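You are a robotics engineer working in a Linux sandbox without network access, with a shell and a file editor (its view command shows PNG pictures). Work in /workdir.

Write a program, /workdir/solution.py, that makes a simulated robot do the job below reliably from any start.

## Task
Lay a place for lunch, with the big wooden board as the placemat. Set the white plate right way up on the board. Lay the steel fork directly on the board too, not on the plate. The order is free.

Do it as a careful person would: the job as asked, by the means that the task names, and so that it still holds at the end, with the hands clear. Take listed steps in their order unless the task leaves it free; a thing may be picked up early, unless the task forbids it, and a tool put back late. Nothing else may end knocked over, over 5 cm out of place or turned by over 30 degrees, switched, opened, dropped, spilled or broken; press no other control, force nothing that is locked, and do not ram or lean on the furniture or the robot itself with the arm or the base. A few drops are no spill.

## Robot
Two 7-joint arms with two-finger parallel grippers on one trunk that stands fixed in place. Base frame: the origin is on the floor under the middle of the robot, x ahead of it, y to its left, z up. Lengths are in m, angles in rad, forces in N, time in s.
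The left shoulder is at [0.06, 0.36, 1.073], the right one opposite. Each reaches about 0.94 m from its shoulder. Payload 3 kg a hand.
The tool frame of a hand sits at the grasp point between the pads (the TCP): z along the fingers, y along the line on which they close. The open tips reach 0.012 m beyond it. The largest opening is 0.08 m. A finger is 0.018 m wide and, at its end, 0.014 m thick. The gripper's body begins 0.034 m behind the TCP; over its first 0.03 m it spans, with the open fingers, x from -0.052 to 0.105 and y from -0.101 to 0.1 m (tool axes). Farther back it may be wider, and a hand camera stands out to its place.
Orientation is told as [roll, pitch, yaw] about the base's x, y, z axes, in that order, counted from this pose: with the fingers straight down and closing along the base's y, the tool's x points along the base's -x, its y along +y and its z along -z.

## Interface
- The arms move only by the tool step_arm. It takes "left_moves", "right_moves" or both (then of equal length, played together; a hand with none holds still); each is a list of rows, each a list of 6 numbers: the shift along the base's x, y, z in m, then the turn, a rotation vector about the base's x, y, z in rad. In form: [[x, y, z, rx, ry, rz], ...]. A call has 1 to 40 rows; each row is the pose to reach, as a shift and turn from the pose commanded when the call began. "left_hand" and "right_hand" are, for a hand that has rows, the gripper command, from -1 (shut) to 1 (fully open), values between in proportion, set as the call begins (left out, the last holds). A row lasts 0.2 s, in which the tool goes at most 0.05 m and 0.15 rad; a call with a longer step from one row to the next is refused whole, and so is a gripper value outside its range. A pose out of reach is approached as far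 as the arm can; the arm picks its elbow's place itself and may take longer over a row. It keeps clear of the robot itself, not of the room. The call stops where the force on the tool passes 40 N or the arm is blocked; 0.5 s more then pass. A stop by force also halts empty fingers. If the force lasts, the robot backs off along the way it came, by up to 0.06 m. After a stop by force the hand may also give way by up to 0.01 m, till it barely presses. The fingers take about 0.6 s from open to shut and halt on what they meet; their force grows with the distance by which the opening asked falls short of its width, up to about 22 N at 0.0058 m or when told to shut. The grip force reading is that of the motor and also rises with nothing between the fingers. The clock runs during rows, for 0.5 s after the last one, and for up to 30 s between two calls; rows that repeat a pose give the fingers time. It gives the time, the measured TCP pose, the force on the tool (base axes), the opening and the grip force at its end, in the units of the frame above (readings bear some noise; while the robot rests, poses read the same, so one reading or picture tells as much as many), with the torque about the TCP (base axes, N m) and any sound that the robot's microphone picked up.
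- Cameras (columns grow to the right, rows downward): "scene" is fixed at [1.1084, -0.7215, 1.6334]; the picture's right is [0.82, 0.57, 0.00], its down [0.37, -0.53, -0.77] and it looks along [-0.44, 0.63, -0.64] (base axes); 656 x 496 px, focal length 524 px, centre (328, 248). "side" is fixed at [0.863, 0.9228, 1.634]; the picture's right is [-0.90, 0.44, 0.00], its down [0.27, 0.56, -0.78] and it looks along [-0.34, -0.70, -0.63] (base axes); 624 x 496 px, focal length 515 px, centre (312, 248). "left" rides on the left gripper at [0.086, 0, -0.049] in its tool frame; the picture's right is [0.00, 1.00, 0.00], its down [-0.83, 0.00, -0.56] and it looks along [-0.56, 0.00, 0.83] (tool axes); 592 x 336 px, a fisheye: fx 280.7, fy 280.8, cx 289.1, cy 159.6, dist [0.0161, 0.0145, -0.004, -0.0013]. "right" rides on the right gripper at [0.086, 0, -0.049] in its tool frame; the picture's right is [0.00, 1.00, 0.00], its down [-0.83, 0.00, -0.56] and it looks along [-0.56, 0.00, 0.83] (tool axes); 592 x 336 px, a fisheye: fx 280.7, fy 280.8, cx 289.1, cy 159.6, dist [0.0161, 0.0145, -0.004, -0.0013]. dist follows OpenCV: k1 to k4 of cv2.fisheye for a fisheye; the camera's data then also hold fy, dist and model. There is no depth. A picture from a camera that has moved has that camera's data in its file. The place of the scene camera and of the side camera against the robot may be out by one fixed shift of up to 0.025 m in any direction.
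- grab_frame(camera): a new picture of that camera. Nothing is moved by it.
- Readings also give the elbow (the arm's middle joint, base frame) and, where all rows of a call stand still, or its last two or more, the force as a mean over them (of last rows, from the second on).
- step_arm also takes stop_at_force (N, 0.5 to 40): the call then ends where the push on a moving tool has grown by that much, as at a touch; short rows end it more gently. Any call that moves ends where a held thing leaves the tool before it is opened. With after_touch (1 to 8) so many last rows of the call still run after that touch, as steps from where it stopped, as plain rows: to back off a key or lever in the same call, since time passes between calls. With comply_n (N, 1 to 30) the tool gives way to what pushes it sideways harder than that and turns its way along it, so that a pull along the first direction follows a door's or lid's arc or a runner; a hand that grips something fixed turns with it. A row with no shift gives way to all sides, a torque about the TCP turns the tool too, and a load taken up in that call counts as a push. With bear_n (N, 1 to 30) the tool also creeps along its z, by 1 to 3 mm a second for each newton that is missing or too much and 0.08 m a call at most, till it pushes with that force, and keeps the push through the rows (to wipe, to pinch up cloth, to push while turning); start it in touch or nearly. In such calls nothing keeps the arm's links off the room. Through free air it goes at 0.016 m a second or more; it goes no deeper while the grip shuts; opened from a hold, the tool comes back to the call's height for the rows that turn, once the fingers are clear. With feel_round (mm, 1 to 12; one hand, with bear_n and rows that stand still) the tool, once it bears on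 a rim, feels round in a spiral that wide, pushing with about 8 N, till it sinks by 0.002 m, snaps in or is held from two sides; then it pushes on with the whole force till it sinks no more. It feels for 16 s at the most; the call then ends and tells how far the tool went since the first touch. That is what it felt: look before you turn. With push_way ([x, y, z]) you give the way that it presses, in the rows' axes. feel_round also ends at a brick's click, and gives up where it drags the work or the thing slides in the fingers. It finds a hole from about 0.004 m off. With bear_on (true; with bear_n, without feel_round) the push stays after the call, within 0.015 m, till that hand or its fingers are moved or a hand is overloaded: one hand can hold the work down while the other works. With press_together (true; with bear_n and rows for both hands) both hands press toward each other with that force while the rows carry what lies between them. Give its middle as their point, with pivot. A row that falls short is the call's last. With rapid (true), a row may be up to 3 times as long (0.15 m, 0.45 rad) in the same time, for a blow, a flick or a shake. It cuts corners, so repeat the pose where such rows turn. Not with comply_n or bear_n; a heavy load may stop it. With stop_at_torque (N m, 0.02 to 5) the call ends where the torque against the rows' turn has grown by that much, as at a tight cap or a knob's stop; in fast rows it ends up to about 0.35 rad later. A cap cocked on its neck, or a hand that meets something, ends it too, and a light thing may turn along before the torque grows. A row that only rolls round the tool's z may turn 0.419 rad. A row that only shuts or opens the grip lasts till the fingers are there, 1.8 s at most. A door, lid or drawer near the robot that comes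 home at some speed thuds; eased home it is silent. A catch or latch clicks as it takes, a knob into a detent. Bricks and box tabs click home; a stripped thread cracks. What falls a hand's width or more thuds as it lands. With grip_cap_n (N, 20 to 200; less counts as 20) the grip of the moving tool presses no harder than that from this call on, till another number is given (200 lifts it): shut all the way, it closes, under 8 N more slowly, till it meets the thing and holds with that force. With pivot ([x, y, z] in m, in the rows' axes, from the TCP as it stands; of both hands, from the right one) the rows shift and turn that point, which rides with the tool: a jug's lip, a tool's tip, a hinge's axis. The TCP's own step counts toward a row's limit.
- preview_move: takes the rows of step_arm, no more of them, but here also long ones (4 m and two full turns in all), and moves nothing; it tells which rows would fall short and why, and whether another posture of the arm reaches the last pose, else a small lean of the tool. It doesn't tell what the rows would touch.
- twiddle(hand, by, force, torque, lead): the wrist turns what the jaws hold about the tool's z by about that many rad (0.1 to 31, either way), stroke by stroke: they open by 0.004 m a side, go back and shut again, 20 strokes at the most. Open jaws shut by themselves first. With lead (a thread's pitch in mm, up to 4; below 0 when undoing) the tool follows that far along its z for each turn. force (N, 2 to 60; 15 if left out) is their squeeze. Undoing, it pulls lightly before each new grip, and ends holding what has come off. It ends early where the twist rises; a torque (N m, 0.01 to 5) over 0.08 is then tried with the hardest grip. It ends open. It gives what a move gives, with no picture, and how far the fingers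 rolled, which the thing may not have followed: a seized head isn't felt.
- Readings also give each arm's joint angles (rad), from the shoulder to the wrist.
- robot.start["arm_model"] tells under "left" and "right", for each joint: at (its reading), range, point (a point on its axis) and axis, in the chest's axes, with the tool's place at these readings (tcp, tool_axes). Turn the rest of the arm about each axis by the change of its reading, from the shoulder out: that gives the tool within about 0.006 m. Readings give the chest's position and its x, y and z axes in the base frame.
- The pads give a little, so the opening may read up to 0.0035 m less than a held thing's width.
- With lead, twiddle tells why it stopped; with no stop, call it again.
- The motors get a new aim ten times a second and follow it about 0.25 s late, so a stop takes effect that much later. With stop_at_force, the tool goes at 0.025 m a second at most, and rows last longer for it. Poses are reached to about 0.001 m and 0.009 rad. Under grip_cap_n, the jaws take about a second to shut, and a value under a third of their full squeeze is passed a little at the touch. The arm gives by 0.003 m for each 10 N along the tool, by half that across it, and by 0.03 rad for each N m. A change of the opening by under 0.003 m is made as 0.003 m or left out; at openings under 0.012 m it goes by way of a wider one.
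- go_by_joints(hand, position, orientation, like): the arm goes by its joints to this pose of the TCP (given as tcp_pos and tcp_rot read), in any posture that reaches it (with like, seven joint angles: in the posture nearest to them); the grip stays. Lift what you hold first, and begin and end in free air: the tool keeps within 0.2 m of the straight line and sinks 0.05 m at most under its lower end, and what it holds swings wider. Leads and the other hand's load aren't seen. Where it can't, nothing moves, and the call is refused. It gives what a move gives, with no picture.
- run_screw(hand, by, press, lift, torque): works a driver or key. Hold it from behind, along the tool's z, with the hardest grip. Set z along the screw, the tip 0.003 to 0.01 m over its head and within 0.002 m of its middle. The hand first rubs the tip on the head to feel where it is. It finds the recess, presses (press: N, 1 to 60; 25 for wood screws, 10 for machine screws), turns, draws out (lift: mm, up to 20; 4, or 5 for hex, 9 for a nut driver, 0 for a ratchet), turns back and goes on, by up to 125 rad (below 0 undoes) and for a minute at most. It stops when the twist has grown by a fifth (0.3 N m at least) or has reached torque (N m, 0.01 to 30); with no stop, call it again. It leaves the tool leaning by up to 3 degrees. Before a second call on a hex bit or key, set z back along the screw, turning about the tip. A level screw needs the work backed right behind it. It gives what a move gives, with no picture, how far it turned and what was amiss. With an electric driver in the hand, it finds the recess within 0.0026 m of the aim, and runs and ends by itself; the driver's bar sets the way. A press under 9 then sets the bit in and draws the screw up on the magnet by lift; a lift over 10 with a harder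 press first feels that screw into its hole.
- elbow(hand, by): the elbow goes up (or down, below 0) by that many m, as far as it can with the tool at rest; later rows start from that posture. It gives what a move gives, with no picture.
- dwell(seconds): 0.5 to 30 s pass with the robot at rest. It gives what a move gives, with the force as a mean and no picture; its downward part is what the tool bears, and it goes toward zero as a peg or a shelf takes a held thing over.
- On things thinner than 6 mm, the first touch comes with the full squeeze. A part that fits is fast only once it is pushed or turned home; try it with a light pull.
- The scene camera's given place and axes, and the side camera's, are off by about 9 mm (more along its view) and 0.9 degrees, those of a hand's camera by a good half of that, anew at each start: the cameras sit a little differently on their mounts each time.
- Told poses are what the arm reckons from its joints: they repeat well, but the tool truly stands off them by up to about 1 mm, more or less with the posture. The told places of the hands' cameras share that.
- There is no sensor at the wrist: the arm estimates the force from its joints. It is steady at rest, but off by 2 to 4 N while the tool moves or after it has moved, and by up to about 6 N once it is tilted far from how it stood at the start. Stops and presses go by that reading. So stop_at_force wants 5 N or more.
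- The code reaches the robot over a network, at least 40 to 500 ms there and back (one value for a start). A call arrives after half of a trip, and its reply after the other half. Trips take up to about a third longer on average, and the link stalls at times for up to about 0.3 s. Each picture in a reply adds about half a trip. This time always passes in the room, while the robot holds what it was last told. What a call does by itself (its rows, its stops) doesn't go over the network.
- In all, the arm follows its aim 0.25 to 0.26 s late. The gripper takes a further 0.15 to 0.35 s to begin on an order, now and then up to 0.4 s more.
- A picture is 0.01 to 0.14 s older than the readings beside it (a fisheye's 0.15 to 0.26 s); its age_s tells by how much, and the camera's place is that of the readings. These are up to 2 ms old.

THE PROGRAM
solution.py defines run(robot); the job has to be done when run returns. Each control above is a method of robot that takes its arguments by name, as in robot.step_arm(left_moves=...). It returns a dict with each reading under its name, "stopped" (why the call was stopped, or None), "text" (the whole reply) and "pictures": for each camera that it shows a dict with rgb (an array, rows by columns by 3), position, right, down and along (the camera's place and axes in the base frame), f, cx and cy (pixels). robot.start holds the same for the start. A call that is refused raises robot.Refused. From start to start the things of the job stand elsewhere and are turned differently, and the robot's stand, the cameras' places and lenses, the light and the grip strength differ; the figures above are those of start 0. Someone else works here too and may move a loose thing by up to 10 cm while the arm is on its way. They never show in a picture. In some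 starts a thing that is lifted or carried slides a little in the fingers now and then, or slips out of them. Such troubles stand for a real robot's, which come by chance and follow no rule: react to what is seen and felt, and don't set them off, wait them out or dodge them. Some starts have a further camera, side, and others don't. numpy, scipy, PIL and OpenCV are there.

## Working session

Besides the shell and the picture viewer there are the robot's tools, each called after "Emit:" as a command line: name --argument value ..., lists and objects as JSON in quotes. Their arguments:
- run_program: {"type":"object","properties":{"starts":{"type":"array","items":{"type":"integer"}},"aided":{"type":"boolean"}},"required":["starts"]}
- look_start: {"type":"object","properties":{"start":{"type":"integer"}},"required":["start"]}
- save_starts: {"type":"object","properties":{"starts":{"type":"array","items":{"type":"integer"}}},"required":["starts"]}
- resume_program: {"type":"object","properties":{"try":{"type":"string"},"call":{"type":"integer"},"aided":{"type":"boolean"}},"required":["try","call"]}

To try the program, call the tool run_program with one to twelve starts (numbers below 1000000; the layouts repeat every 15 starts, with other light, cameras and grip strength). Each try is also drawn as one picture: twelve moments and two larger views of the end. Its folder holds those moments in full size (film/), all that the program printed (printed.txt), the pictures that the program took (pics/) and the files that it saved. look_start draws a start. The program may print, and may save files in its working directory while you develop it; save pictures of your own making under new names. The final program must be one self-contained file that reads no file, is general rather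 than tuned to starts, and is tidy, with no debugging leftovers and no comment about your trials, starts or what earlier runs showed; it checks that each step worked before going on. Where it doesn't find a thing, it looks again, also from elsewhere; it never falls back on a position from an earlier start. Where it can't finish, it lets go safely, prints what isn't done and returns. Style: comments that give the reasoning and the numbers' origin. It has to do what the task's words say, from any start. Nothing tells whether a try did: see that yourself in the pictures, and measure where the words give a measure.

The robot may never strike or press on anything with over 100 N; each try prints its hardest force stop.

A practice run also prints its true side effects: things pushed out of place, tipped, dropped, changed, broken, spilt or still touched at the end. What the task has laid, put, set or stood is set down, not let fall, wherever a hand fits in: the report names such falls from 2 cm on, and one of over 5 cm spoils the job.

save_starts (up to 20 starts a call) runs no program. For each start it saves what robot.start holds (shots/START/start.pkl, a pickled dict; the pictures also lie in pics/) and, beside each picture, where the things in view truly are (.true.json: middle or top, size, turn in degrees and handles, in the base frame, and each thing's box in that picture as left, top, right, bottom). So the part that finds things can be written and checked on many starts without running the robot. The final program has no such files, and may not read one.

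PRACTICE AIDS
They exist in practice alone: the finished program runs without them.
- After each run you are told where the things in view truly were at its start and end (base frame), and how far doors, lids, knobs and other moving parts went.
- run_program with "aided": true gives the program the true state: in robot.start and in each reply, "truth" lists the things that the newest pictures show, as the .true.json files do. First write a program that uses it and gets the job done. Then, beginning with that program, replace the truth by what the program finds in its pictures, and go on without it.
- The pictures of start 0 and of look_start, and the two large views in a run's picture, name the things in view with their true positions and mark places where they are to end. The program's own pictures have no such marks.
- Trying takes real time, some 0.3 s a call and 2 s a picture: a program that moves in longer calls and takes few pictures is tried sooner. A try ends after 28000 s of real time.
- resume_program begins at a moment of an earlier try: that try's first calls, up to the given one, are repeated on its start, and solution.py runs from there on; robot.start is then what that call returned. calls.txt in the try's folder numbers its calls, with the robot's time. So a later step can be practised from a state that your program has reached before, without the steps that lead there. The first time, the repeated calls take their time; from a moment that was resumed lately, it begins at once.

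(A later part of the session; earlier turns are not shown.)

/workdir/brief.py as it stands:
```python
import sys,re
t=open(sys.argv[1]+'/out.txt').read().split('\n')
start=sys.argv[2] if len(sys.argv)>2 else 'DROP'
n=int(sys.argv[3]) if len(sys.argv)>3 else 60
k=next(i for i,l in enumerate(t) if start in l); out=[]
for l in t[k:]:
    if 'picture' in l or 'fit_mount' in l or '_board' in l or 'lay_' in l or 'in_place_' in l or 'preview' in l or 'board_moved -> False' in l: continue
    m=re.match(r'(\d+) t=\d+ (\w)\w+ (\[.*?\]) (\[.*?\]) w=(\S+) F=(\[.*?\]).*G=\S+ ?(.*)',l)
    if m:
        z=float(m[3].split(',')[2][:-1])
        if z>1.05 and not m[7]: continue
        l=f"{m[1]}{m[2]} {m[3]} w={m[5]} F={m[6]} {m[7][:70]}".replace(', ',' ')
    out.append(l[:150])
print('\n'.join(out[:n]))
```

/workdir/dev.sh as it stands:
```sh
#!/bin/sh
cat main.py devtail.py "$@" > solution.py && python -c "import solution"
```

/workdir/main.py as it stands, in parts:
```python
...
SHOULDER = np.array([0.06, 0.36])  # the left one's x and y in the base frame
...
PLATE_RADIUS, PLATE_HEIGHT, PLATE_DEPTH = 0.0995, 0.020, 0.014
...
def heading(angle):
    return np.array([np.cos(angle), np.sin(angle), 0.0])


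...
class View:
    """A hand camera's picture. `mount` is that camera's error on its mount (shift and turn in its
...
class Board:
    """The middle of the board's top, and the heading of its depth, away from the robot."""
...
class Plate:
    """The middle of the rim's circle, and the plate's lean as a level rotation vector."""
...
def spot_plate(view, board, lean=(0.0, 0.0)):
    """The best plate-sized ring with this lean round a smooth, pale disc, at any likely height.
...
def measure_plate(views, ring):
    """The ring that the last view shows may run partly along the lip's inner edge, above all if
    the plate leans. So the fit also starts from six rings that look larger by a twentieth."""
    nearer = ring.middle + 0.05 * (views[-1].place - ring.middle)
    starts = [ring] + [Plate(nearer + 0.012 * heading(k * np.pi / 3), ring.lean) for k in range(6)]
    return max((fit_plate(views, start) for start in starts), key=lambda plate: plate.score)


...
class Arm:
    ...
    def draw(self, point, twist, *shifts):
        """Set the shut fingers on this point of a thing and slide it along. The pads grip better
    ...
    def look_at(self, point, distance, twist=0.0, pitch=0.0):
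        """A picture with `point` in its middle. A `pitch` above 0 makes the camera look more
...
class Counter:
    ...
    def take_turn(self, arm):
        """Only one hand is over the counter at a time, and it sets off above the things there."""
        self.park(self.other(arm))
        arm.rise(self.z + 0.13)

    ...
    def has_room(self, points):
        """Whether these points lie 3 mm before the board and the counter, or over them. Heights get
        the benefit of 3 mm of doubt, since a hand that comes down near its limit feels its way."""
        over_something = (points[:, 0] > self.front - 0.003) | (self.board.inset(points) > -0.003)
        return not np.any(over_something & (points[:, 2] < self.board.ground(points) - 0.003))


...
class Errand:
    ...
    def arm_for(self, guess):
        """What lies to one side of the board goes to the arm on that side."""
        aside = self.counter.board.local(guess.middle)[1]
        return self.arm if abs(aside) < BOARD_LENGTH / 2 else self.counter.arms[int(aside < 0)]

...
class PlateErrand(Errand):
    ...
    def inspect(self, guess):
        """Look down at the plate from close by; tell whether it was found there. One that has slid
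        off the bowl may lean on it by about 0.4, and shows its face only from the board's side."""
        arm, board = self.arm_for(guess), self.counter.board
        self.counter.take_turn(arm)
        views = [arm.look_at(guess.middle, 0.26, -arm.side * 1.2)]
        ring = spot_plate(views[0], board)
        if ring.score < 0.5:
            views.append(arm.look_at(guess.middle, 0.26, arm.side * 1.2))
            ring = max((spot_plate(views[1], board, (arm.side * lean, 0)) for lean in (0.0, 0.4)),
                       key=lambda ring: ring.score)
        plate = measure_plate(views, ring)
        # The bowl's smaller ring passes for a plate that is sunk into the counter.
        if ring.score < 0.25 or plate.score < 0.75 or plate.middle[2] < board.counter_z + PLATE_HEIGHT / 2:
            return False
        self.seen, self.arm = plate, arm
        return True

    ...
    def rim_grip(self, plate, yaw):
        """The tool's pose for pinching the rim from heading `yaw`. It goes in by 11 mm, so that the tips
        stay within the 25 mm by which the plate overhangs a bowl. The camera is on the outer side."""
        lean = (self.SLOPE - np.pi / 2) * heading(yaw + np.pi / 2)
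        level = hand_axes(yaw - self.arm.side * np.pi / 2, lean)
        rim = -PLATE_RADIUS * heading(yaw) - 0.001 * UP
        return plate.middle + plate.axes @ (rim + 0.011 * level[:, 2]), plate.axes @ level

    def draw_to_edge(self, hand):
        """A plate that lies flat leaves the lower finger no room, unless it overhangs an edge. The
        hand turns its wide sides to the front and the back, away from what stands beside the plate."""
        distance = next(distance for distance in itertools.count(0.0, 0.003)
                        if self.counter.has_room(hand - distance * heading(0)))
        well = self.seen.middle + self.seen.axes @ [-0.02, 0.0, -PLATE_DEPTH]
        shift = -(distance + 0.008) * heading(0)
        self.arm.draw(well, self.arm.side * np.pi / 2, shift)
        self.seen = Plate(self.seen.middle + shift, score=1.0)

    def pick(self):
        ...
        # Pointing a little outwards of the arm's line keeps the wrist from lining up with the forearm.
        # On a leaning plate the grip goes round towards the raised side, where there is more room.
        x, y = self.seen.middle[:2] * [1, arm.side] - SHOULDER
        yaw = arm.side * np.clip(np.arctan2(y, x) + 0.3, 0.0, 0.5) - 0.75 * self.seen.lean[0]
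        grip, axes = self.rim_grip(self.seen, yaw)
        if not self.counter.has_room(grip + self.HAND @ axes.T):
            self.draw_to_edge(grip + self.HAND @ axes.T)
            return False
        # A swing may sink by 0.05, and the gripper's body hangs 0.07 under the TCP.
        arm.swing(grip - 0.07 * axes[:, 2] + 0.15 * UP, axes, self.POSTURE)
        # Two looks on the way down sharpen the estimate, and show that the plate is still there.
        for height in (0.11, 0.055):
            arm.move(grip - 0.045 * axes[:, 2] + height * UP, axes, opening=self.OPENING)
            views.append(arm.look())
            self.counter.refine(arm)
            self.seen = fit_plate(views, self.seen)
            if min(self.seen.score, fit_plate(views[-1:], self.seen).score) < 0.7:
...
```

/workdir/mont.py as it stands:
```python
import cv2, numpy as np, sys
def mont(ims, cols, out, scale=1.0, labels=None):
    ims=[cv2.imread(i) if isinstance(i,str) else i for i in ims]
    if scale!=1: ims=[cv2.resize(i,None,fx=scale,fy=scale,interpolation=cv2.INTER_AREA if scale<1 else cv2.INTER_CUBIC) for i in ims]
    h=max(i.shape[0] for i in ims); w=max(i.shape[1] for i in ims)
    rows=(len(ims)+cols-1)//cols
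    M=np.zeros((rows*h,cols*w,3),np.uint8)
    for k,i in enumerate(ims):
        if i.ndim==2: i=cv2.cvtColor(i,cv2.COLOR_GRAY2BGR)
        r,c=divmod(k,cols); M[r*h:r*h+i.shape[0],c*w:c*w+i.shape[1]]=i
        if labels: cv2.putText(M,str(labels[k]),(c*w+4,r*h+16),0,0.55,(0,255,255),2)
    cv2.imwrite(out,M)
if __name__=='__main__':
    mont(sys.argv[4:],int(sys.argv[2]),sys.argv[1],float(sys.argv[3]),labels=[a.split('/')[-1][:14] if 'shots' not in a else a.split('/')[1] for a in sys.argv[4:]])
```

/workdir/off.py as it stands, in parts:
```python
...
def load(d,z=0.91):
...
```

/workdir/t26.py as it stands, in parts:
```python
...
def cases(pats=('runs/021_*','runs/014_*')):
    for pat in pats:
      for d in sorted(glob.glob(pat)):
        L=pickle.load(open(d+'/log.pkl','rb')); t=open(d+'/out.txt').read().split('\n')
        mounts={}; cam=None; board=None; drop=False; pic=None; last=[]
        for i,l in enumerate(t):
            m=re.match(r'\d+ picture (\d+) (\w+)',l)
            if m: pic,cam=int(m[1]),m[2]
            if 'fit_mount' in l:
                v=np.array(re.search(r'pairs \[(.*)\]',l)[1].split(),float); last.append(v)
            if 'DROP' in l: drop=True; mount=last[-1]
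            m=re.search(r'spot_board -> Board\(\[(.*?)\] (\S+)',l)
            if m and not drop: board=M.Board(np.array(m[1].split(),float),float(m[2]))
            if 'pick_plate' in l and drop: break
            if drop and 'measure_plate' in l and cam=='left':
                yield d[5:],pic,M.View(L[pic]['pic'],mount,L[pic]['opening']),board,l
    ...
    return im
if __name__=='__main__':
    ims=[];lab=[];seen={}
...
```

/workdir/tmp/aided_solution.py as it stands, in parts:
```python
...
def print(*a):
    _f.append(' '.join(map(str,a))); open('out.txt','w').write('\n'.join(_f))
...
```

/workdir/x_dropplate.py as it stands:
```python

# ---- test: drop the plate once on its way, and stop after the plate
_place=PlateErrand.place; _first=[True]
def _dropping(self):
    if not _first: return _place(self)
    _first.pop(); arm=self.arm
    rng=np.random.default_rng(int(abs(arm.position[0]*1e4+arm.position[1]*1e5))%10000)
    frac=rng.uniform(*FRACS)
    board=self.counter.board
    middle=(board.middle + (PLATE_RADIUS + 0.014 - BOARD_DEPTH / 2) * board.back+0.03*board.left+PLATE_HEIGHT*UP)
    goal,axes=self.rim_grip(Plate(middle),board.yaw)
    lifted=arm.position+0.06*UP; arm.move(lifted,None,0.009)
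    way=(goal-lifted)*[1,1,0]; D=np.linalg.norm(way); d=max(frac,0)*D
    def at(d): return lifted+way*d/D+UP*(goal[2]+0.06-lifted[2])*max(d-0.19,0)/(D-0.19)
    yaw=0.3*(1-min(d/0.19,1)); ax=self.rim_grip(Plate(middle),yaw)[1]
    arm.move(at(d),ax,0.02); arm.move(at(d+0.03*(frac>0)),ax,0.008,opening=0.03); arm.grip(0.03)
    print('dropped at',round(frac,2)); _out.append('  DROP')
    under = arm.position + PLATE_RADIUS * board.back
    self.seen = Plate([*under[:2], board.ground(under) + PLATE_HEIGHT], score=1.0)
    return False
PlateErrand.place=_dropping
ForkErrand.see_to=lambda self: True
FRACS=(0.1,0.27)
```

```bash
cd /workdir && for s in 201 215 238 209; do echo "== $s"; python brief.py runs/022_start$s DROP 200 | sed '/pick_plate -> True/q' | grep -v "spot_plate\|fit_plate" | sed 's/stopped in row.*/S/; s/Plate//; s/  */ /g' | head -34; done
```

```text
== 201
 DROP
 measure_plate -> ([0.7977 0.2291 0.9548] [0.423 0.053] s=0.92) 
64l [0.7765 0.2351 1.0354] w=0.0 F=[0.0 -0.6 -0.5] 
65l [0.7772 0.234 0.9801] w=0.0 F=[-0.1 -1.0 1.1] 
66l [0.7773 0.2341 0.9565] w=0.0 F=[0.5 0.3 0.2] S
 touch_down -> True due 0.9550 at 0.9565
67l [0.7585 0.2351 0.9285] w=0.0 F=[2.1 0.1 6.6] 
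 draw_it -> None 
 pick_plate -> False 
 measure_plate -> ([0.79 0.2413 0.9305] [-0.002 0.004] s=0.92) 
79l [0.7694 0.2415 1.0082] w=0.0 F=[0.2 -0.9 2.1] 
80l [0.7702 0.2409 0.9541] w=0.0 F=[0.1 -0.4 0.8] 
81l [0.77 0.2408 0.9286] w=0.0 F=[0.1 0.1 1.1] S
 touch_down -> True due 0.9286 at 0.9286
82l [0.689 0.2416 0.9285] w=0.0 F=[3.5 0.4 5.8] 
 draw_it -> None 
 pick_plate -> False 
 measure_plate -> ([0.7085 0.2419 0.9309] [ 0.006 -0.003] s=0.91) 
93l [0.58 0.227 1.0003] w=0.0395 F=[-0.6 -1.3 0.8] 
96l [0.5794 0.2281 0.9459] w=0.0395 F=[-1.2 -1.0 0.6] 
97l [0.6196 0.2323 0.9248] w=0.0395 F=[-1.2 -0.9 0.6] 
98l [0.6199 0.2323 0.9253] w=0.0046 F=[-0.5 -0.4 2.7] 
 pick_plate -> True 
== 215
 DROP
 measure_plate -> ([0.7475 0.2873 0.9474] [0.296 0.121] s=0.99) 
64l [0.726 0.2913 1.0282] w=0.0 F=[-1.4 -0.6 -0.5] 
65l [0.7258 0.2906 0.9736] w=0.0 F=[-1.3 -0.9 -0.8] 
66l [0.7258 0.2904 0.948] w=0.0 F=[-0.3 -0.7 -0.2] S
 touch_down -> True due 0.9485 at 0.9480
67l [0.7104 0.29 0.9436] w=0.0 F=[3.3 0.0 5.3] 
 draw_it -> None 
 pick_plate -> False 
 measure_plate -> ([0.7385 0.2885 0.9433] [0.256 0.018] s=1.00) 
79l [0.7182 0.292 1.0222] w=0.0 F=[-0.8 -1.5 -0.8] 
80l [0.7185 0.2912 0.9672] w=0.0 F=[-0.6 0.0 -1.2] 
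81l [0.7181 0.2919 0.9441] w=0.0 F=[-0.4 -1.1 0.8] S
 touch_down -> True due 0.9421 at 0.9441
82l [0.6452 0.2909 0.9346] w=0.0 F=[2.9 -1.9 3.8] 
 draw_it -> None 
 pick_plate -> False 
 measure_plate -> ([0.6776 0.2915 0.9376] [ 0.124 -0.036] s=1.00) 
90l [0.6582 0.2932 1.0143] w=0.0 F=[-0.8 0.1 0.9] 
91l [0.658 0.2936 0.9604] w=0.0 F=[-0.1 0.2 0.5] 
92l [0.6577 0.2928 0.936] w=0.0 F=[-0.4 -0.4 -0.1] S
 touch_down -> True due 0.9350 at 0.9360
93l [0.6435 0.2937 0.9348] w=0.0 F=[3.2 1.2 5.5] 
 draw_it -> None 
 pick_plate -> False 
 measure_plate -> ([0.661 0.292 0.9365] [ 0.098 -0.045] s=1.00) 
104l [0.5321 0.2758 0.9989] w=0.04 F=[-0.6 0.3 -2.6] 
107l [0.5313 0.276 0.9438] w=0.04 F=[0.4 0.5 -0.2] 
108l [0.5714 0.2833 0.9248] w=0.04 F=[-0.8 -0.4 -2.0] 
109l [0.5715 0.2828 0.9252] w=0.0044 F=[-1.9 -0.3 0.5] 
 pick_plate -> True 
== 238
 DROP
 measure_plate -> ([0.6876 0.2367 0.9494] [ 0.321 -0.073] s=0.97) 
64l [0.6683 0.2423 1.0262] w=0.0 F=[-0.1 -1.9 0.2] 
65l [0.6689 0.2405 0.9715] w=0.0 F=[-0.1 -0.1 -0.2] 
66l [0.6693 0.2402 0.9487] w=0.0 F=[-0.1 -1.2 0.7] S
 touch_down -> True due 0.9467 at 0.9487
67l [0.6396 0.2405 0.9409] w=0.0 F=[-0.1 -1.0 1.0] 
 draw_it -> None 
 pick_plate -> False 
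 measure_plate -> ([0.6788 0.2393 0.9434] [ 0.239 -0.066] s=1.00) 
75l [0.6598 0.2425 1.021] w=0.0 F=[-0.2 -0.1 0.1] 
76l [0.6596 0.2435 0.9652] w=0.0 F=[1.7 -1.3 0.4] 
77l [0.6605 0.243 0.9425] w=0.0 F=[0.7 -1.2 1.2] S
 touch_down -> True due 0.9406 at 0.9425
78l [0.642 0.2434 0.9414] w=0.0 F=[4.7 -0.7 5.9] 
 draw_it -> None 
 pick_plate -> False 
 measure_plate -> ([0.6635 0.2395 0.9425] [ 0.218 -0.072] s=1.00) 
89l [0.5332 0.2449 1.0047] w=0.0397 F=[-1.5 -0.8 -2.1] 
92l [0.5337 0.2452 0.9505] w=0.0397 F=[-0.7 -1.0 -0.7] 
93l [0.5749 0.247 0.9323] w=0.0397 F=[-2.0 -1.2 -1.8] 
94l [0.5746 0.2466 0.9324] w=0.0048 F=[-1.8 -0.4 1.1] 
 pick_plate -> True 
== 209
 DROP
 measure_plate -> ([0.8074 0.226 0.9754] [ 0.421 -0.048] s=0.69) 
 measure_plate -> ([0.8225 0.2315 0.9682] [0.437 0.052] s=0.66) 
 measure_plate -> ([0.8216 0.2246 0.9712] [ 0.469 -0.001] s=0.67) 
 measure_plate -> ([0.8202 0.2359 0.9652] [0.471 0.012] s=0.67) 
 measure_plate -> ([0.8555 0.29 0.9427] [0.009 0.022] s=0.66) 
 measure_plate -> ([0.8402 0.3207 0.9274] [-0.004 -0.002] s=1.00) 
138l [0.8205 0.3242 1.0089] w=0.0 F=[1.4 -1.4 -1.6] 
139l [0.8199 0.3202 1.0049] w=0.0 F=[1.3 -1.0 -1.5] 
140l [0.82 0.3226 0.9508] w=0.0 F=[-0.2 3.9 1.0] 
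141l [0.8201 0.3227 0.9434] w=0.0 F=[2.8 1.8 0.3] S
142l [0.8206 0.3227 0.9436] w=0.0 F=[0.5 0.8 1.7] S
 touch_down -> False due 0.9253 at 0.9436
 draw_it -> None 
 pick_plate -> False 
144l [0.8192 0.32 1.1242] w=0.0 F=[0.2 0.9 -1.0] REACH
 measure_plate -> ([0.8206 0.2175 0.9502] [ 0.35 -0.041] s=0.94) 
155l [0.801 0.2223 1.0278] w=0.0 F=[1.4 -1.0 -0.7] 
156l [0.8011 0.2224 0.9732] w=0.0 F=[1.5 -0.8 -1.3] 
157l [0.8018 0.2231 0.9393] w=0.0 F=[1.2 0.1 4.0] 
 touch_down -> False due 0.9482 at 0.9393
 draw_it -> None 
 pick_plate -> False 
 measure_plate -> ([0.8216 0.2212 0.94 ] [ 0.2 -0.032] s=0.97) 
169l [0.802 0.2244 1.0183] w=0.0 F=[-0.2 -0.2 -0.4] 
170l [0.8015 0.2236 0.9627] w=0.0 F=[3.5 -0.1 -1.2] 
171l [0.8019 0.2239 0.9394] w=0.0 F=[1.6 -0.3 -0.1] S
 touch_down -> True due 0.9376 at 0.9394
172l [0.7359 0.2237 0.9285] w=0.0 F=[5.5 0.9 3.5] 
 draw_it -> None 
 pick_plate -> False 
 measure_plate -> ([0.7625 0.227 0.9304] [-0.014 0.003] s=1.00) 
180l [0.742 0.2274 1.0088] w=0.0 F=[1.6 -1.0 -0.1] 
181l [0.7427 0.2268 0.9531] w=0.0 F=[0.9 -0.7 -0.4] 
```

```bash
cd /workdir && python - <<'E'
from t26 import *
ims=[];lab=[]
for s in (201,215,238,209):
    d=f'runs/022_start{s}'; L=pickle.load(open(d+'/log.pkl','rb'))
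    for k in range(9,14):
        ims.append(np.ascontiguousarray(np.asarray(L[k]['pic']['rgb'])[:,60:530,2::-1])); lab.append(f'{s} {k}')
mont(ims,5,'tmp/m.png',0.6,lab)
E
```

```text
(no output)
```

View /workdir/tmp/m.png

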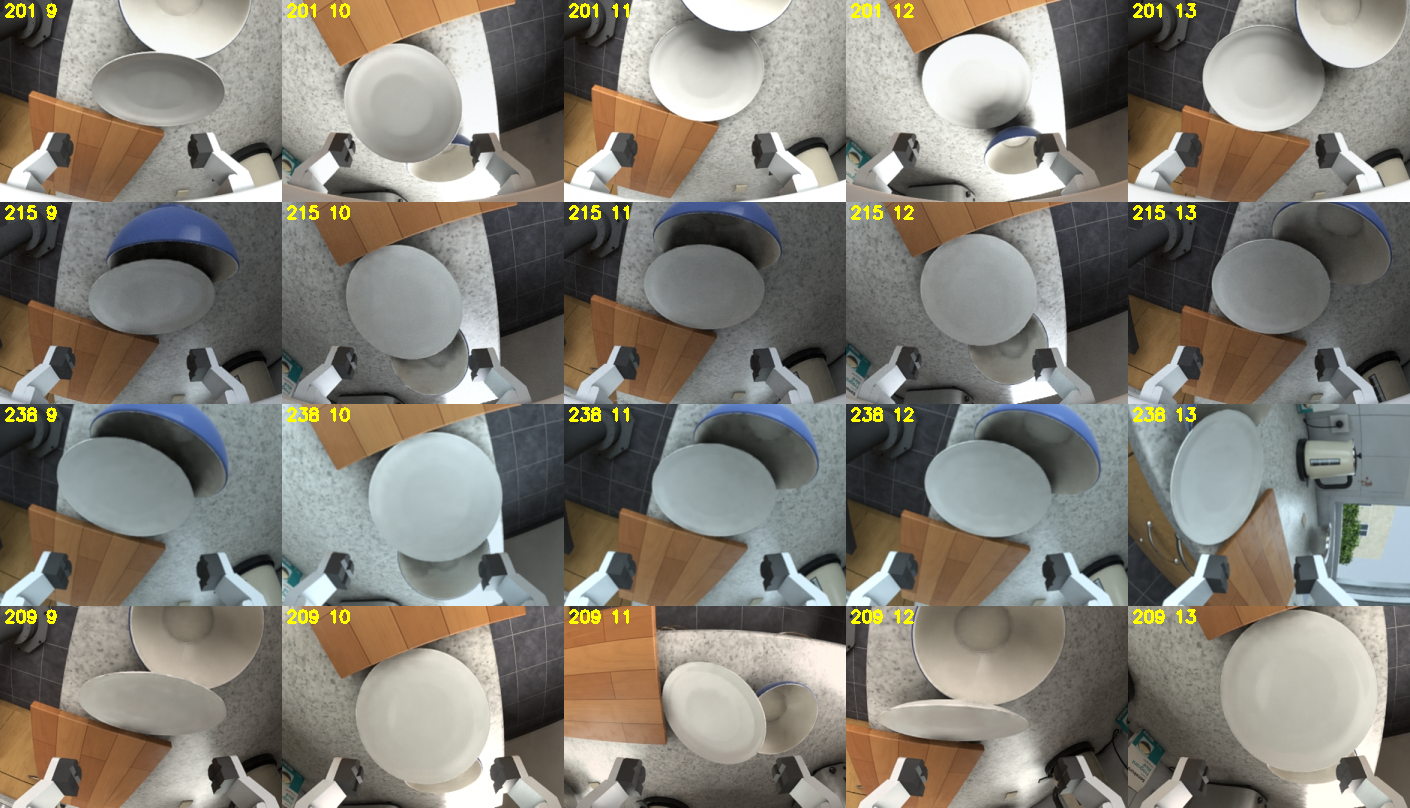

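```bash
cd /workdir && cat > t29.py <<'E'
from t26 import *
class A: side=1
class C(M.Counter):
    def __init__(s): pass
def room(name,p):
    t=open(f'runs/{name}/out.txt').read(); t=t[:t.index('DROP')]
    m=re.findall(r'spot_board -> Board\(\[(.*?)\] (\S+)',t)[-1]; c=C(); c.board=M.Board(np.array(m[0].split(),float),float(m[1])); c.front=float(re.findall(r'spot_counter_front -> (\S+)',t)[-1])
    e=M.PlateErrand.__new__(M.PlateErrand); e.arm=A; out=[]
    x,y=p.middle[:2]-M.SHOULDER; y0=np.clip(np.arctan2(y,x)+0.3,0,0.5)
    for k in (0,0.75,1.25,1.75,2.25,3):
        yaw=y0-k*p.lean[0]
        g,ax=e.rim_grip(p,yaw); h=g+e.HAND@ax.T
        d=next(d for d in np.arange(0,1,0.003) if c.has_room(h-d*M.heading(0)))
        out.append(f'{yaw:.2f}:{d*1000:.0f}')
    return ' '.join(out)
if __name__=='__main__':
  seen={}
  for name,pic,v,b,l in cases(('runs/022_*',)):
    seen[name]=seen.get(name,0)+1
    if seen[name]>(3 if '209' in name else 1): continue
    L=pickle.load(open(f'runs/{name}/log.pkl','rb')); v0=M.View(L[pic-1]['pic'],v.mount,L[pic-1]['opening'])
    if pic==9: print(name,l); p=M.measure_plate([v],M.spot_plate(v,b)); print('    ',room(name,p)); continue
    print(name,pic); ps=[]
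    for lean in (0,0.35,0.7):
        r=M.spot_plate(v,b,(lean,0)); p=M.measure_plate([v0,v],r); ps.append(p)
        print('   ',lean,round(r.score,2),np.round(p.middle,3),np.round(p.lean,2),round(p.score,2))
    print('    ',room(name,max(ps,key=lambda p:p.score)))
  for n,mid,lean in (('021_start201',[0.752,0.223,0.964],[0.57,-0.09]),('021_start205',[0.78,0.287,0.949],[0.34,0.05]),('021_start207',[0.783,0.237,0.946],[0.29,0.04]),('021_start209',[0.798,0.233,0.956],[0.43,-0.09]),('021_start213',[0.715,0.179,0.941],[-0.24,-0.01]),('021_start215',[0.675,0.241,0.94],[-0.2,-0.01]),('014_start233',[0.732,0.206,0.946],[-0.31,0]),('014_start239',[0.777,0.195,0.939],[-0.21,0.01])):
    print(n,lean,room(n,M.Plate(mid,lean)))
E
python t29.py
```

```text
022_start201 10
    0 0.48 [0.802 0.273 0.953] [ 0.06 -0.03] 0.66
    0.35 0.58 [0.798 0.229 0.955] [0.42 0.05] 0.92
    0.7 0.53 [0.797 0.238 0.938] [0.63 0.01] 0.64
     0.12:36 -0.19:12 -0.40:3 -0.62:0 -0.83:0 -1.14:0
022_start205 10
    0 0.4 [0.756 0.274 0.987] [0.13 0.02] 0.66
    0.35 0.53 [0.753 0.273 0.98 ] [0.43 0.03] 0.65
    0.7 0.52 [0.757 0.276 0.965] [ 0.56 -0.05] 0.89
     0.18:12 -0.24:0 -0.52:0 -0.80:0 -1.08:0 -1.50:0
022_start207 10
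    0 0.43 [0.764 0.236 0.972] [ 0.27 -0.03] 0.69
    0.35 0.56 [0.762 0.223 0.97 ] [ 0.5  -0.05] 0.64
    0.7 0.57 [0.761 0.226 0.965] [ 0.57 -0.05] 0.82
     0.11:9 -0.32:0 -0.61:0 -0.90:0 -1.18:0 -1.61:0
022_start209 10
    0 0.43 [0.807 0.231 0.955] [-0.04  0.07] 0.72
    0.35 0.61 [0.821 0.24  0.969] [0.37 0.01] 0.65
    0.7 0.63 [0.821 0.226 0.964] [0.55 0.05] 0.95
     0.13:15 -0.29:0 -0.56:0 -0.84:0 -1.11:0 -1.52:0
022_start209 13
    0 0.42 [0.813 0.23  0.984] [-0.04  0.08] 0.65
    0.35 0.59 [0.819 0.239 0.968] [ 0.38 -0.  ] 0.6
    0.7 0.62 [0.821 0.226 0.964] [0.55 0.05] 0.95
     0.13:15 -0.29:0 -0.56:0 -0.84:0 -1.11:0 -1.53:0
022_start209 17
    0 0.4 [0.807 0.241 0.983] [0.09 0.01] 0.57
    0.35 0.57 [0.811 0.235 0.969] [ 0.41 -0.08] 0.56
    0.7 0.59 [0.821 0.227 0.964] [0.54 0.04] 0.91
     0.13:15 -0.28:0 -0.55:0 -0.82:0 -1.09:0 -1.49:0
022_start211 10
    0 0.46 [0.699 0.17  0.978] [-0.03  0.03] 0.55
    0.35 0.61 [0.703 0.179 0.968] [ 0.43 -0.02] 0.67
    0.7 0.61 [0.706 0.178 0.962] [ 0.53 -0.01] 0.94
     0.03:0 -0.37:0 -0.63:0 -0.90:0 -1.16:0 -1.56:0
022_start213   measure_plate -> Plate([0.7303 0.1887 0.951 ] [ 0.017 -0.035] s=0.89) 
     0.05:21 0.01:18 -0.01:18 -0.04:15 -0.06:15 -0.10:0
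022_start215 10
    0 0.46 [0.755 0.311 0.943] [0.12 0.11] 0.69
    0.35 0.7 [0.748 0.287 0.947] [0.3  0.12] 0.99
    0.7 0.53 [0.745 0.276 0.934] [0.53 0.03] 0.63
     0.19:36 -0.03:9 -0.17:0 -0.32:6 -0.47:0 -0.69:0
022_start238 10
    0 0.54 [0.692 0.242 0.956] [0.19 0.02] 0.62
    0.35 0.72 [0.688 0.237 0.949] [ 0.32 -0.07] 0.97
    0.7 0.71 [0.688 0.236 0.949] [ 0.33 -0.06] 0.98
     0.11:24 -0.14:21 -0.31:0 -0.48:0 -0.64:0 -0.89:0
021_start201 [0.57, -0.09] 0.10:6 -0.32:0 -0.61:0 -0.89:0 -1.18:0 -1.61:0
021_start205 [0.34, 0.05] 0.20:60 -0.06:3 -0.23:0 -0.40:0 -0.57:0 -0.82:0
021_start207 [0.29, 0.04] 0.13:66 -0.09:6 -0.23:9 -0.38:9 -0.52:15 -0.74:3
021_start209 [0.43, -0.09] 0.13:42 -0.19:0 -0.41:0 -0.62:0 -0.84:0 -1.16:0
021_start213 [-0.24, -0.01] 0.03:0 0.21:51 0.33:54 0.45:60 0.57:66 0.75:78
021_start215 [-0.2, -0.01] 0.11:15 0.26:24 0.36:66 0.46:72 0.56:78 0.71:87
014_start233 [-0.31, 0] 0.07:66 0.31:72 0.46:75 0.62:75 0.77:81 1.00:111
014_start239 [-0.21, 0.01] 0.07:15 0.23:24 0.34:33 0.44:72 0.55:78 0.70:87
```

```bash
cd /workdir && grep -A3 DROP runs/022_start213/out.txt | cut -c1-100 | tail -1; grep "spot_plate\|measure_plate" runs/022_start213/out.txt | sed -n 5,10p; python - <<'E'
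s=open('main.py').read()
def rep(a,b):
    global s
    assert s.count(a)==1,a
    s=s.replace(a,b)
a=s.index('''        """Look down at the plate from close by'''); b=s.index('        self.seen, self.arm = plate, arm')
s=s[:a]+'''        """Look down at the plate from close by; tell whether it was found there. One that has slid
        off the bowl leans on it by 0.3 to 0.6, and shows its face only from the board's side."""
        arm, board = self.arm_for(guess), self.counter.board
        self.counter.take_turn(arm)
        views = [arm.look_at(guess.middle, 0.26, -arm.side * 1.2)]
        rings = [spot_plate(views[0], board)]
        if rings[0].score < 0.6:
            views.append(arm.look_at(guess.middle, 0.26, arm.side * 1.2))
            rings = [spot_plate(views[1], board, (arm.side * lean, 0)) for lean in (0.0, 0.35, 0.7)]
        fits = [measure_plate(views, ring) for ring in rings if ring.score > 0.25]
        # The bowl's smaller ring passes for a plate that is sunk into the counter.
        plate = max((fit for fit in fits if fit.middle[2] > board.counter_z + PLATE_HEIGHT / 2),
                    key=lambda fit: fit.score, default=None)
        if plate is None or plate.score < 0.75:
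            return False
'''+s[b:]
a=s.index('    def draw_to_edge(self, hand):'); b=s.index('        # A swing may sink by 0.05')
s=s[:a]+'''    def shortfall(self, yaw):
        """How far the plate has to come forward before the hand has room for this grip."""
        grip, axes = self.rim_grip(self.seen, yaw)
        return next(distance for distance in itertools.count(0.0, 0.003)
                    if self.counter.has_room(grip + self.HAND @ axes.T - distance * heading(0)))

    def draw_forward(self, distance):
        """A plate that lies flat leaves the lower finger no room, unless it overhangs an edge. The
        hand turns its wide sides to the front and the back, away from what stands beside the plate.
        It presses on the low side of a leaning one, which else would wedge its support away."""
        low_side = np.clip(-0.15 * self.seen.lean[0], -0.045, 0.045)
        well = self.seen.middle + self.seen.axes @ [-0.02, low_side, -PLATE_DEPTH]
        shift = -(distance + 0.008) * heading(0)
        self.arm.draw(well, self.arm.side * np.pi / 2, shift)
        self.seen = Plate(self.seen.middle + shift, score=1.0)

    def pick(self):
        arm, views = self.arm, self.arm.views[-1:]
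        # Pointing a little outwards of the arm's line keeps the wrist from lining up with the forearm.
        x, y = self.seen.middle[:2] * [1, arm.side] - SHOULDER
        yaw = arm.side * np.clip(np.arctan2(y, x) + 0.3, 0.0, 0.5)
        # On a leaning plate, the grip goes round towards the raised side as far as it has to.
        yaw = min(yaw - self.seen.lean[0] * np.array([0.0, 0.75, 1.25, 1.75]), key=self.shortfall)
        if self.shortfall(yaw) > 0:
            self.draw_forward(self.shortfall(yaw))
            return False
        grip, axes = self.rim_grip(self.seen, yaw)
'''+s[b:]
open('main.py','w').write(s)
E
./dev.sh x_dropplate.py; awk 'length>110' main.py
```

```text
58 picture 9 left
  spot_plate -> Plate([0.7358 0.1759 0.9368] [0. 0.] s=0.65) 
  measure_plate -> Plate([0.7303 0.1887 0.951 ] [ 0.017 -0.035] s=0.89) 
  spot_plate -> Plate([0.7131 0.174  0.9368] [0. 0.] s=0.73) 
  measure_plate -> Plate([0.7107 0.1895 0.9398] [-0.207 -0.003] s=1.00) 
  spot_plate -> Plate([0.7035 0.1725 0.9368] [0. 0.] s=0.77) 
  measure_plate -> Plate([0.6993 0.1898 0.9399] [-0.207 -0.003] s=1.00) 
```

Emit:
run_program --starts '[201,205,207,209,211,213,215,238]'

```text
start 201: the program ran to its end; ended at 150 s after 91 calls; force stops 0; side effects: none; picture: runs/023_start201/film.png
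truly, at the start (base frame, m): side plate middle [0.77, 0.35, 0.982], turned 180.0 degrees; large chopping board middle [0.72, -0.085, 0.919], turned -90.0 degrees; fork middle [0.829, -0.563, 0.921], turned 0.0 degrees; cereal bowl middle [0.77, 0.35, 0.944], turned 180.0 degrees
truly, at the end (base frame, m): side plate middle [0.681, -0.057, 0.938], turned -169.0 degrees; large chopping board middle [0.72, -0.086, 0.919], turned -90.0 degrees; fork middle [0.829, -0.563, 0.921], turned 0.0 degrees; cereal bowl middle [0.776, 0.358, 0.944], turned 175.0 degrees
truly, parts that move: toaster browning dial turns from 0 (shut) to 250 (open) degrees: 100 at the start, 100 to 100 on the way, 100 at the end; toaster cancel button slides from 0 (shut) to 2 (open) mm: -0 at the start, -0 to -0 on the way, -0 at the end; toaster lever slides from 0 (shut) to 76 (open) mm: -0 at the start, -0 to -0 on the way, -0 at the end; dial turns from 0 (shut) to 355 (open) degrees: 0 at the start, 0 to 0 on the way, 0 at the end; shallow drawer slides from 0 (shut) to 370 (open) mm: 0 at the start, 0 to 0 on the way, 0 at the end; kettle switch turns from 0 (shut) to 14 (open) degrees: 0 at the start, 0 to 0 on the way, 0 at the end
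dropped at 0.13
The plate lies on the board.
The fork lies on the board.

start 205: the program ran to its end; ended at 157 s after 91 calls; force stops 0; side effects: none; picture: runs/023_start205/film.png
truly, at the start (base frame, m): side plate middle [0.77, 0.4, 0.982], turned -180.0 degrees; large chopping board middle [0.72, -0.035, 0.919], turned -90.0 degrees; fork middle [0.776, -0.392, 0.921], turned -1.0 degrees; cereal bowl middle [0.77, 0.4, 0.944], turned -180.0 degrees
truly, at the end (base frame, m): side plate middle [0.692, -0.005, 0.938], turned 174.0 degrees; large chopping board middle [0.72, -0.035, 0.919], turned -90.0 degrees; fork middle [0.776, -0.392, 0.921], turned -1.0 degrees; cereal bowl middle [0.77, 0.403, 0.944], turned -180.0 degrees
truly, parts that move: toaster browning dial turns from 0 (shut) to 250 (open) degrees: 100 at the start, 100 to 100 on the way, 100 at the end; toaster cancel button slides from 0 (shut) to 2 (open) mm: -0 at the start, -0 to -0 on the way, -0 at the end; toaster lever slides from 0 (shut) to 76 (open) mm: -0 at the start, -0 to -0 on the way, -0 at the end; dial turns from 0 (shut) to 355 (open) degrees: 0 at the start, 0 to 0 on the way, 0 at the end; shallow drawer slides from 0 (shut) to 370 (open) mm: 0 at the start, 0 to 0 on the way, 0 at the end; kettle switch turns from 0 (shut) to 14 (open) degrees: 0 at the start, 0 to 0 on the way, 0 at the end
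dropped at 0.27
The plate lies on the board.
The fork lies on the board.

start 207: the program ran to its end; ended at 157 s after 91 calls; force stops 0; side effects: none; picture: runs/023_start207/film.png
truly, at the start (base frame, m): side plate middle [0.77, 0.35, 0.982], turned -180.0 degrees; large chopping board middle [0.72, -0.085, 0.919], turned -90.0 degrees; fork middle [0.779, -0.52, 0.921], turned -114.0 degrees
truly, at the end (base frame, m): side plate middle [0.691, -0.056, 0.938], turned -171.0 degrees; large chopping board middle [0.72, -0.086, 0.919], turned -90.0 degrees; fork middle [0.779, -0.52, 0.921], turned -114.0 degrees; cereal bowl middle [0.772, 0.354, 0.944], turned 178.0 degrees
truly, parts that move: toaster browning dial turns from 0 (shut) to 250 (open) degrees: 100 at the start, 100 to 100 on the way, 100 at the end; toaster cancel button slides from 0 (shut) to 2 (open) mm: -0 at the start, -0 to -0 on the way, -0 at the end; toaster lever slides from 0 (shut) to 76 (open) mm: -0 at the start, -0 to -0 on the way, -0 at the end; dial turns from 0 (shut) to 355 (open) degrees: 0 at the start, 0 to 0 on the way, 0 at the end; shallow drawer slides from 0 (shut) to 370 (open) mm: 0 at the start, 0 to 0 on the way, 0 at the end; kettle switch turns from 0 (shut) to 14 (open) degrees: 0 at the start, 0 to 0 on the way, 0 at the end
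dropped at 0.12
The plate lies on the board.
The fork lies on the board.

start 209: the program ran to its end; ended at 201 s after 114 calls; force stops 0; side effects: none; picture: runs/023_start209/film.png
truly, at the start (base frame, m): side plate middle [0.82, 0.35, 0.982], turned 180.0 degrees; large chopping board middle [0.77, -0.085, 0.919], turned -90.0 degrees; fork middle [0.706, -0.427, 0.921], turned 85.0 degrees; cereal bowl middle [0.82, 0.35, 0.944], turned 180.0 degrees
truly, at the end (base frame, m): side plate middle [0.734, -0.052, 0.938], turned -152.0 degrees; large chopping board middle [0.77, -0.086, 0.919], turned -90.0 degrees; fork middle [0.706, -0.427, 0.921], turned 85.0 degrees; cereal bowl middle [0.82, 0.364, 0.944], turned -172.0 degrees
truly, parts that move: toaster browning dial turns from 0 (shut) to 250 (open) degrees: 100 at the start, 100 to 100 on the way, 100 at the end; toaster cancel button slides from 0 (shut) to 2 (open) mm: -0 at the start, -0 to -0 on the way, -0 at the end; dial turns from 0 (shut) to 355 (open) degrees: 0 at the start, 0 to 0 on the way, 0 at the end; shallow drawer slides from 0 (shut) to 370 (open) mm: 0 at the start, 0 to 0 on the way, 0 at the end; kettle switch turns from 0 (shut) to 14 (open) degrees: 0 at the start, 0 to 0 on the way, 0 at the end
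dropped at 0.11
The plate lies on the board.
The fork lies on the board.

start 211: the program ran to its end; ended at 163 s after 93 calls; force stops 0; side effects: none; picture: runs/023_start211/film.png
truly, at the start (base frame, m): side plate middle [0.72, 0.3, 0.982], turned -180.0 degrees; large chopping board middle [0.67, -0.135, 0.919], turned -90.0 degrees; fork middle [0.774, -0.525, 0.921], turned -64.0 degrees; cereal bowl middle [0.72, 0.3, 0.944], turned -180.0 degrees
truly, at the end (base frame, m): side plate middle [0.637, -0.1, 0.938], turned -152.0 degrees; large chopping board middle [0.67, -0.136, 0.919], turned -90.0 degrees; fork middle [0.774, -0.525, 0.921], turned -64.0 degrees; cereal bowl middle [0.714, 0.322, 0.944], turned -163.0 degrees
truly, parts that move: toaster browning dial turns from 0 (shut) to 250 (open) degrees: 100 at the start, 100 to 100 on the way, 100 at the end; toaster cancel button slides from 0 (shut) to 2 (open) mm: -0 at the start, -0 to -0 on the way, -0 at the end; toaster lever slides from 0 (shut) to 76 (open) mm: -0 at the start, -0 to -0 on the way, -0 at the end; dial turns from 0 (shut) to 355 (open) degrees: 0 at the start, 0 to 0 on the way, 0 at the end; shallow drawer slides from 0 (shut) to 370 (open) mm: 0 at the start, 0 to 0 on the way, 0 at the end; kettle switch turns from 0 (shut) to 14 (open) degrees: 0 at the start, 0 to 0 on the way, 0 at the end
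dropped at 0.17
The plate lies on the board.
The fork lies on the board.

start 213: the program ran to its end; ended at 155 s after 91 calls; force stops 0; side effects: none; picture: runs/023_start213/film.png
truly, at the start (base frame, m): side plate middle [0.77, 0.35, 0.982], turned 180.0 degrees; large chopping board middle [0.72, -0.085, 0.919], turned -90.0 degrees; fork middle [0.688, -0.533, 0.921], turned 61.0 degrees; cereal bowl middle [0.77, 0.35, 0.944], turned 180.0 degrees
truly, at the end (base frame, m): side plate middle [0.692, -0.056, 0.938], turned 179.0 degrees; large chopping board middle [0.72, -0.086, 0.919], turned -90.0 degrees; fork middle [0.688, -0.533, 0.921], turned 61.0 degrees; cereal bowl middle [0.767, 0.362, 0.944], turned -175.0 degrees
truly, parts that move: toaster browning dial turns from 0 (shut) to 250 (open) degrees: 100 at the start, 100 to 100 on the way, 100 at the end; toaster cancel button slides from 0 (shut) to 2 (open) mm: -0 at the start, -0 to -0 on the way, -0 at the end; toaster lever slides from 0 (shut) to 76 (open) mm: -0 at the start, -0 to -0 on the way, -0 at the end; dial turns from 0 (shut) to 355 (open) degrees: 0 at the start, 0 to 0 on the way, 0 at the end; shallow drawer slides from 0 (shut) to 370 (open) mm: 0 at the start, 0 to 0 on the way, 0 at the end; kettle switch turns from 0 (shut) to 14 (open) degrees: 0 at the start, 0 to 0 on the way, 0 at the end
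dropped at 0.12
The plate lies on the board.
The fork lies on the board.

start 215: the program ran to its end; ended at 153 s after 91 calls; force stops 0; side effects: none; picture: runs/023_start215/film.png
truly, at the start (base frame, m): side plate middle [0.72, 0.4, 0.982], turned 180.0 degrees; large chopping board middle [0.67, -0.035, 0.919], turned -90.0 degrees; fork middle [0.65, -0.467, 0.921], turned 138.0 degrees; cereal bowl middle [0.72, 0.4, 0.944], turned 180.0 degrees
truly, at the end (base frame, m): side plate middle [0.64, -0.006, 0.938], turned 157.0 degrees; large chopping board middle [0.67, -0.035, 0.919], turned -90.0 degrees; fork middle [0.65, -0.467, 0.921], turned 138.0 degrees; cereal bowl middle [0.72, 0.406, 0.944], turned -178.0 degrees
truly, parts that move: toaster browning dial turns from 0 (shut) to 250 (open) degrees: 100 at the start, 100 to 100 on the way, 100 at the end; shallow drawer slides from 0 (shut) to 370 (open) mm: 0 at the start, 0 to 0 on the way, 0 at the end; kettle switch turns from 0 (shut) to 14 (open) degrees: 0 at the start, 0 to 0 on the way, 0 at the end; kettle lid turns from 0 (shut) to 82 (open) degrees: -0 at the start, -0 to -0 on the way, -0 at the end; toaster cancel button slides from 0 (shut) to 2 (open) mm: -0 at the start, -0 to -0 on the way, -0 at the end; toaster lever slides from 0 (shut) to 76 (open) mm: -0 at the start, -0 to -0 on the way, -0 at the end; dial turns from 0 (shut) to 355 (open) degrees: 0 at the start, 0 to 0 on the way, 0 at the end
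dropped at 0.2
The plate lies on the board.
The fork lies on the board.

start 238: the program ran to its end; ended at 160 s after 91 calls; force stops 0; side effects: none; picture: runs/023_start238/film.png
truly, at the start (base frame, m): side plate middle [0.72, 0.35, 0.982], turned -180.0 degrees; large chopping board middle [0.67, -0.085, 0.919], turned -90.0 degrees; fork middle [0.801, -0.547, 0.921], turned -80.0 degrees; cereal bowl middle [0.72, 0.35, 0.944], turned -180.0 degrees; dial middle [0.9, -0.45, 0.958], turned to 0.0 degrees (shut 0.0, open 355.0); kitchen timer middle [0.9, -0.45, 0.927], turned -90.0 degrees
truly, at the end (base frame, m): side plate middle [0.641, -0.057, 0.938], turned 158.0 degrees; large chopping board middle [0.67, -0.085, 0.919], turned -90.0 degrees; fork middle [0.801, -0.547, 0.921], turned -80.0 degrees; cereal bowl middle [0.723, 0.374, 0.944], turned 174.0 degrees
truly, parts that move: dial turns from 0 (shut) to 355 (open) degrees: 0 at the start, 0 to 0 on the way, 0 at the end; toaster browning dial turns from 0 (shut) to 250 (open) degrees: 100 at the start, 100 to 100 on the way, 100 at the end; toaster cancel button slides from 0 (shut) to 2 (open) mm: -0 at the start, -0 to -0 on the way, -0 at the end; toaster lever slides from 0 (shut) to 76 (open) mm: -0 at the start, -0 to -0 on the way, -0 at the end; shallow drawer slides from 0 (shut) to 370 (open) mm: 0 at the start, 0 to 0 on the way, 0 at the end; kettle switch turns from 0 (shut) to 14 (open) degrees: 0 at the start, 0 to 0 on the way, 0 at the end
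dropped at 0.16
The plate lies on the board.
The fork lies on the board.
```

```bash
cd /workdir && cp main.py tmp/main_v8.py && for s in 209 211; do echo "== $s"; python brief.py runs/023_start$s DROP 200 | sed '/place_plate -> True/q' | grep -v "spot_plate\|fit_plate" | sed 's/stopped in row.*/S/; s/Plate//; s/  */ /g' | head -40; done; grep -l "STOP\|REACH" runs/023*/out.txt; sed -i 's/^FRACS=.*/FRACS=(0.28,0.8)/' x_dropplate.py && ./dev.sh x_dropplate.py
```

```text
== 209
 DROP
 measure_plate -> ([0.7701 0.2382 0.9684] [ 0.166 -0.075] s=0.59) 
 measure_plate -> ([0.7737 0.2343 0.9543] [ 0.378 -0.146] s=0.95) 
 measure_plate -> ([0.7747 0.2332 0.9542] [ 0.397 -0.128] s=0.97) 
68l [0.646 0.2514 1.0151] w=0.04 F=[1.5 1.4 0.9] 
71l [0.645 0.2527 0.9584] w=0.04 F=[2.6 2.1 0.6] 
72l [0.68 0.2537 0.943] w=0.04 F=[-0.1 2.6 0.7] S
73l [0.6444 0.2523 0.9574] w=0.04 F=[0.6 1.4 -0.3] 
 pick_plate -> False 
 measure_plate -> ([0.7737 0.2345 0.962 ] [ 0.277 -0.071] s=0.72) 
 measure_plate -> ([0.7738 0.2342 0.9543] [ 0.379 -0.149] s=0.99) 
 measure_plate -> ([0.7738 0.2342 0.9543] [ 0.379 -0.149] s=0.99) 
88l [0.6501 0.2739 1.021] w=0.04 F=[0.0 1.6 0.4] 
91l [0.6494 0.273 0.9665] w=0.04 F=[1.5 -0.1 0.4] 
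92l [0.6904 0.2669 0.9481] w=0.04 F=[1.5 1.6 0.2] 
93l [0.69 0.2655 0.9491] w=0.0041 F=[0.7 -1.2 0.9] 
 pick_plate -> True 
94l [0.69 0.2666 1.0076] w=0.0041 F=[0.5 1.0 -3.4] 
95l [0.6663 0.0773 1.0088] w=0.0041 F=[-0.4 1.0 -2.9] 
96l [0.6483 -0.0556 1.0022] w=0.0041 F=[1.8 0.6 -3.8] 
97l [0.6486 -0.0556 0.9747] w=0.0041 F=[0.9 1.5 -4.3] 
98l [0.6474 -0.0562 0.9485] w=0.0041 F=[1.6 1.8 -2.1] S
 touch_down -> True due 0.9527 at 0.9485
99l [0.65 -0.0559 0.9533] w=0.0159 F=[2.1 -1.5 -1.5] 
100l [0.65 -0.0559 0.9533] w=0.0159 F=[2.5 -1.1 -1.3] 
101l [0.5902 -0.0556 0.9537] w=0.0163 F=[1.3 1.6 -0.9] 
 place_plate -> True 
== 211
 DROP
 measure_plate -> ([0.6932 0.2019 0.9637] [ 0.075 -0.125] s=0.64) 
 measure_plate -> ([0.7004 0.1848 0.9523] [ 0.361 -0.125] s=0.96) 
 measure_plate -> ([0.7031 0.1804 0.9501] [ 0.486 -0.064] s=0.81) 
67l [0.5804 0.2316 1.0255] w=0.0399 F=[-5.2 -0.6 0.0] 
70l [0.5794 0.231 0.9704] w=0.0399 F=[-3.0 -0.5 1.5] 
71l [0.6184 0.2222 0.9495] w=0.0399 F=[-5.1 0.6 1.3] 
72l [0.6178 0.2214 0.95] w=0.0046 F=[-5.3 -2.0 1.8] 
 pick_plate -> True 
73l [0.618 0.2225 1.009] w=0.0042 F=[-2.8 -0.2 -2.3] 
74l [0.5792 0.0355 1.0098] w=0.0042 F=[-2.1 1.0 -2.3] 
75l [0.5528 -0.1032 1.0014] w=0.0042 F=[-3.8 -0.2 -3.0] 
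76l [0.5504 -0.1041 0.9762] w=0.0042 F=[-2.4 0.9 -2.2] 
77l [0.5497 -0.1038 0.9485] w=0.0042 F=[-3.1 -0.6 0.9] S
 touch_down -> True due 0.9530 at 0.9485
78l [0.552 -0.1037 0.9534] w=0.0161 F=[-2.9 -0.2 -0.3] 
79l [0.552 -0.1037 0.9533] w=0.0161 F=[-2.9 0.0 -0.1] 
80l [0.4928 -0.1038 0.9535] w=0.0161 F=[-3.0 -0.2 1.4] 
 place_plate -> True 
```

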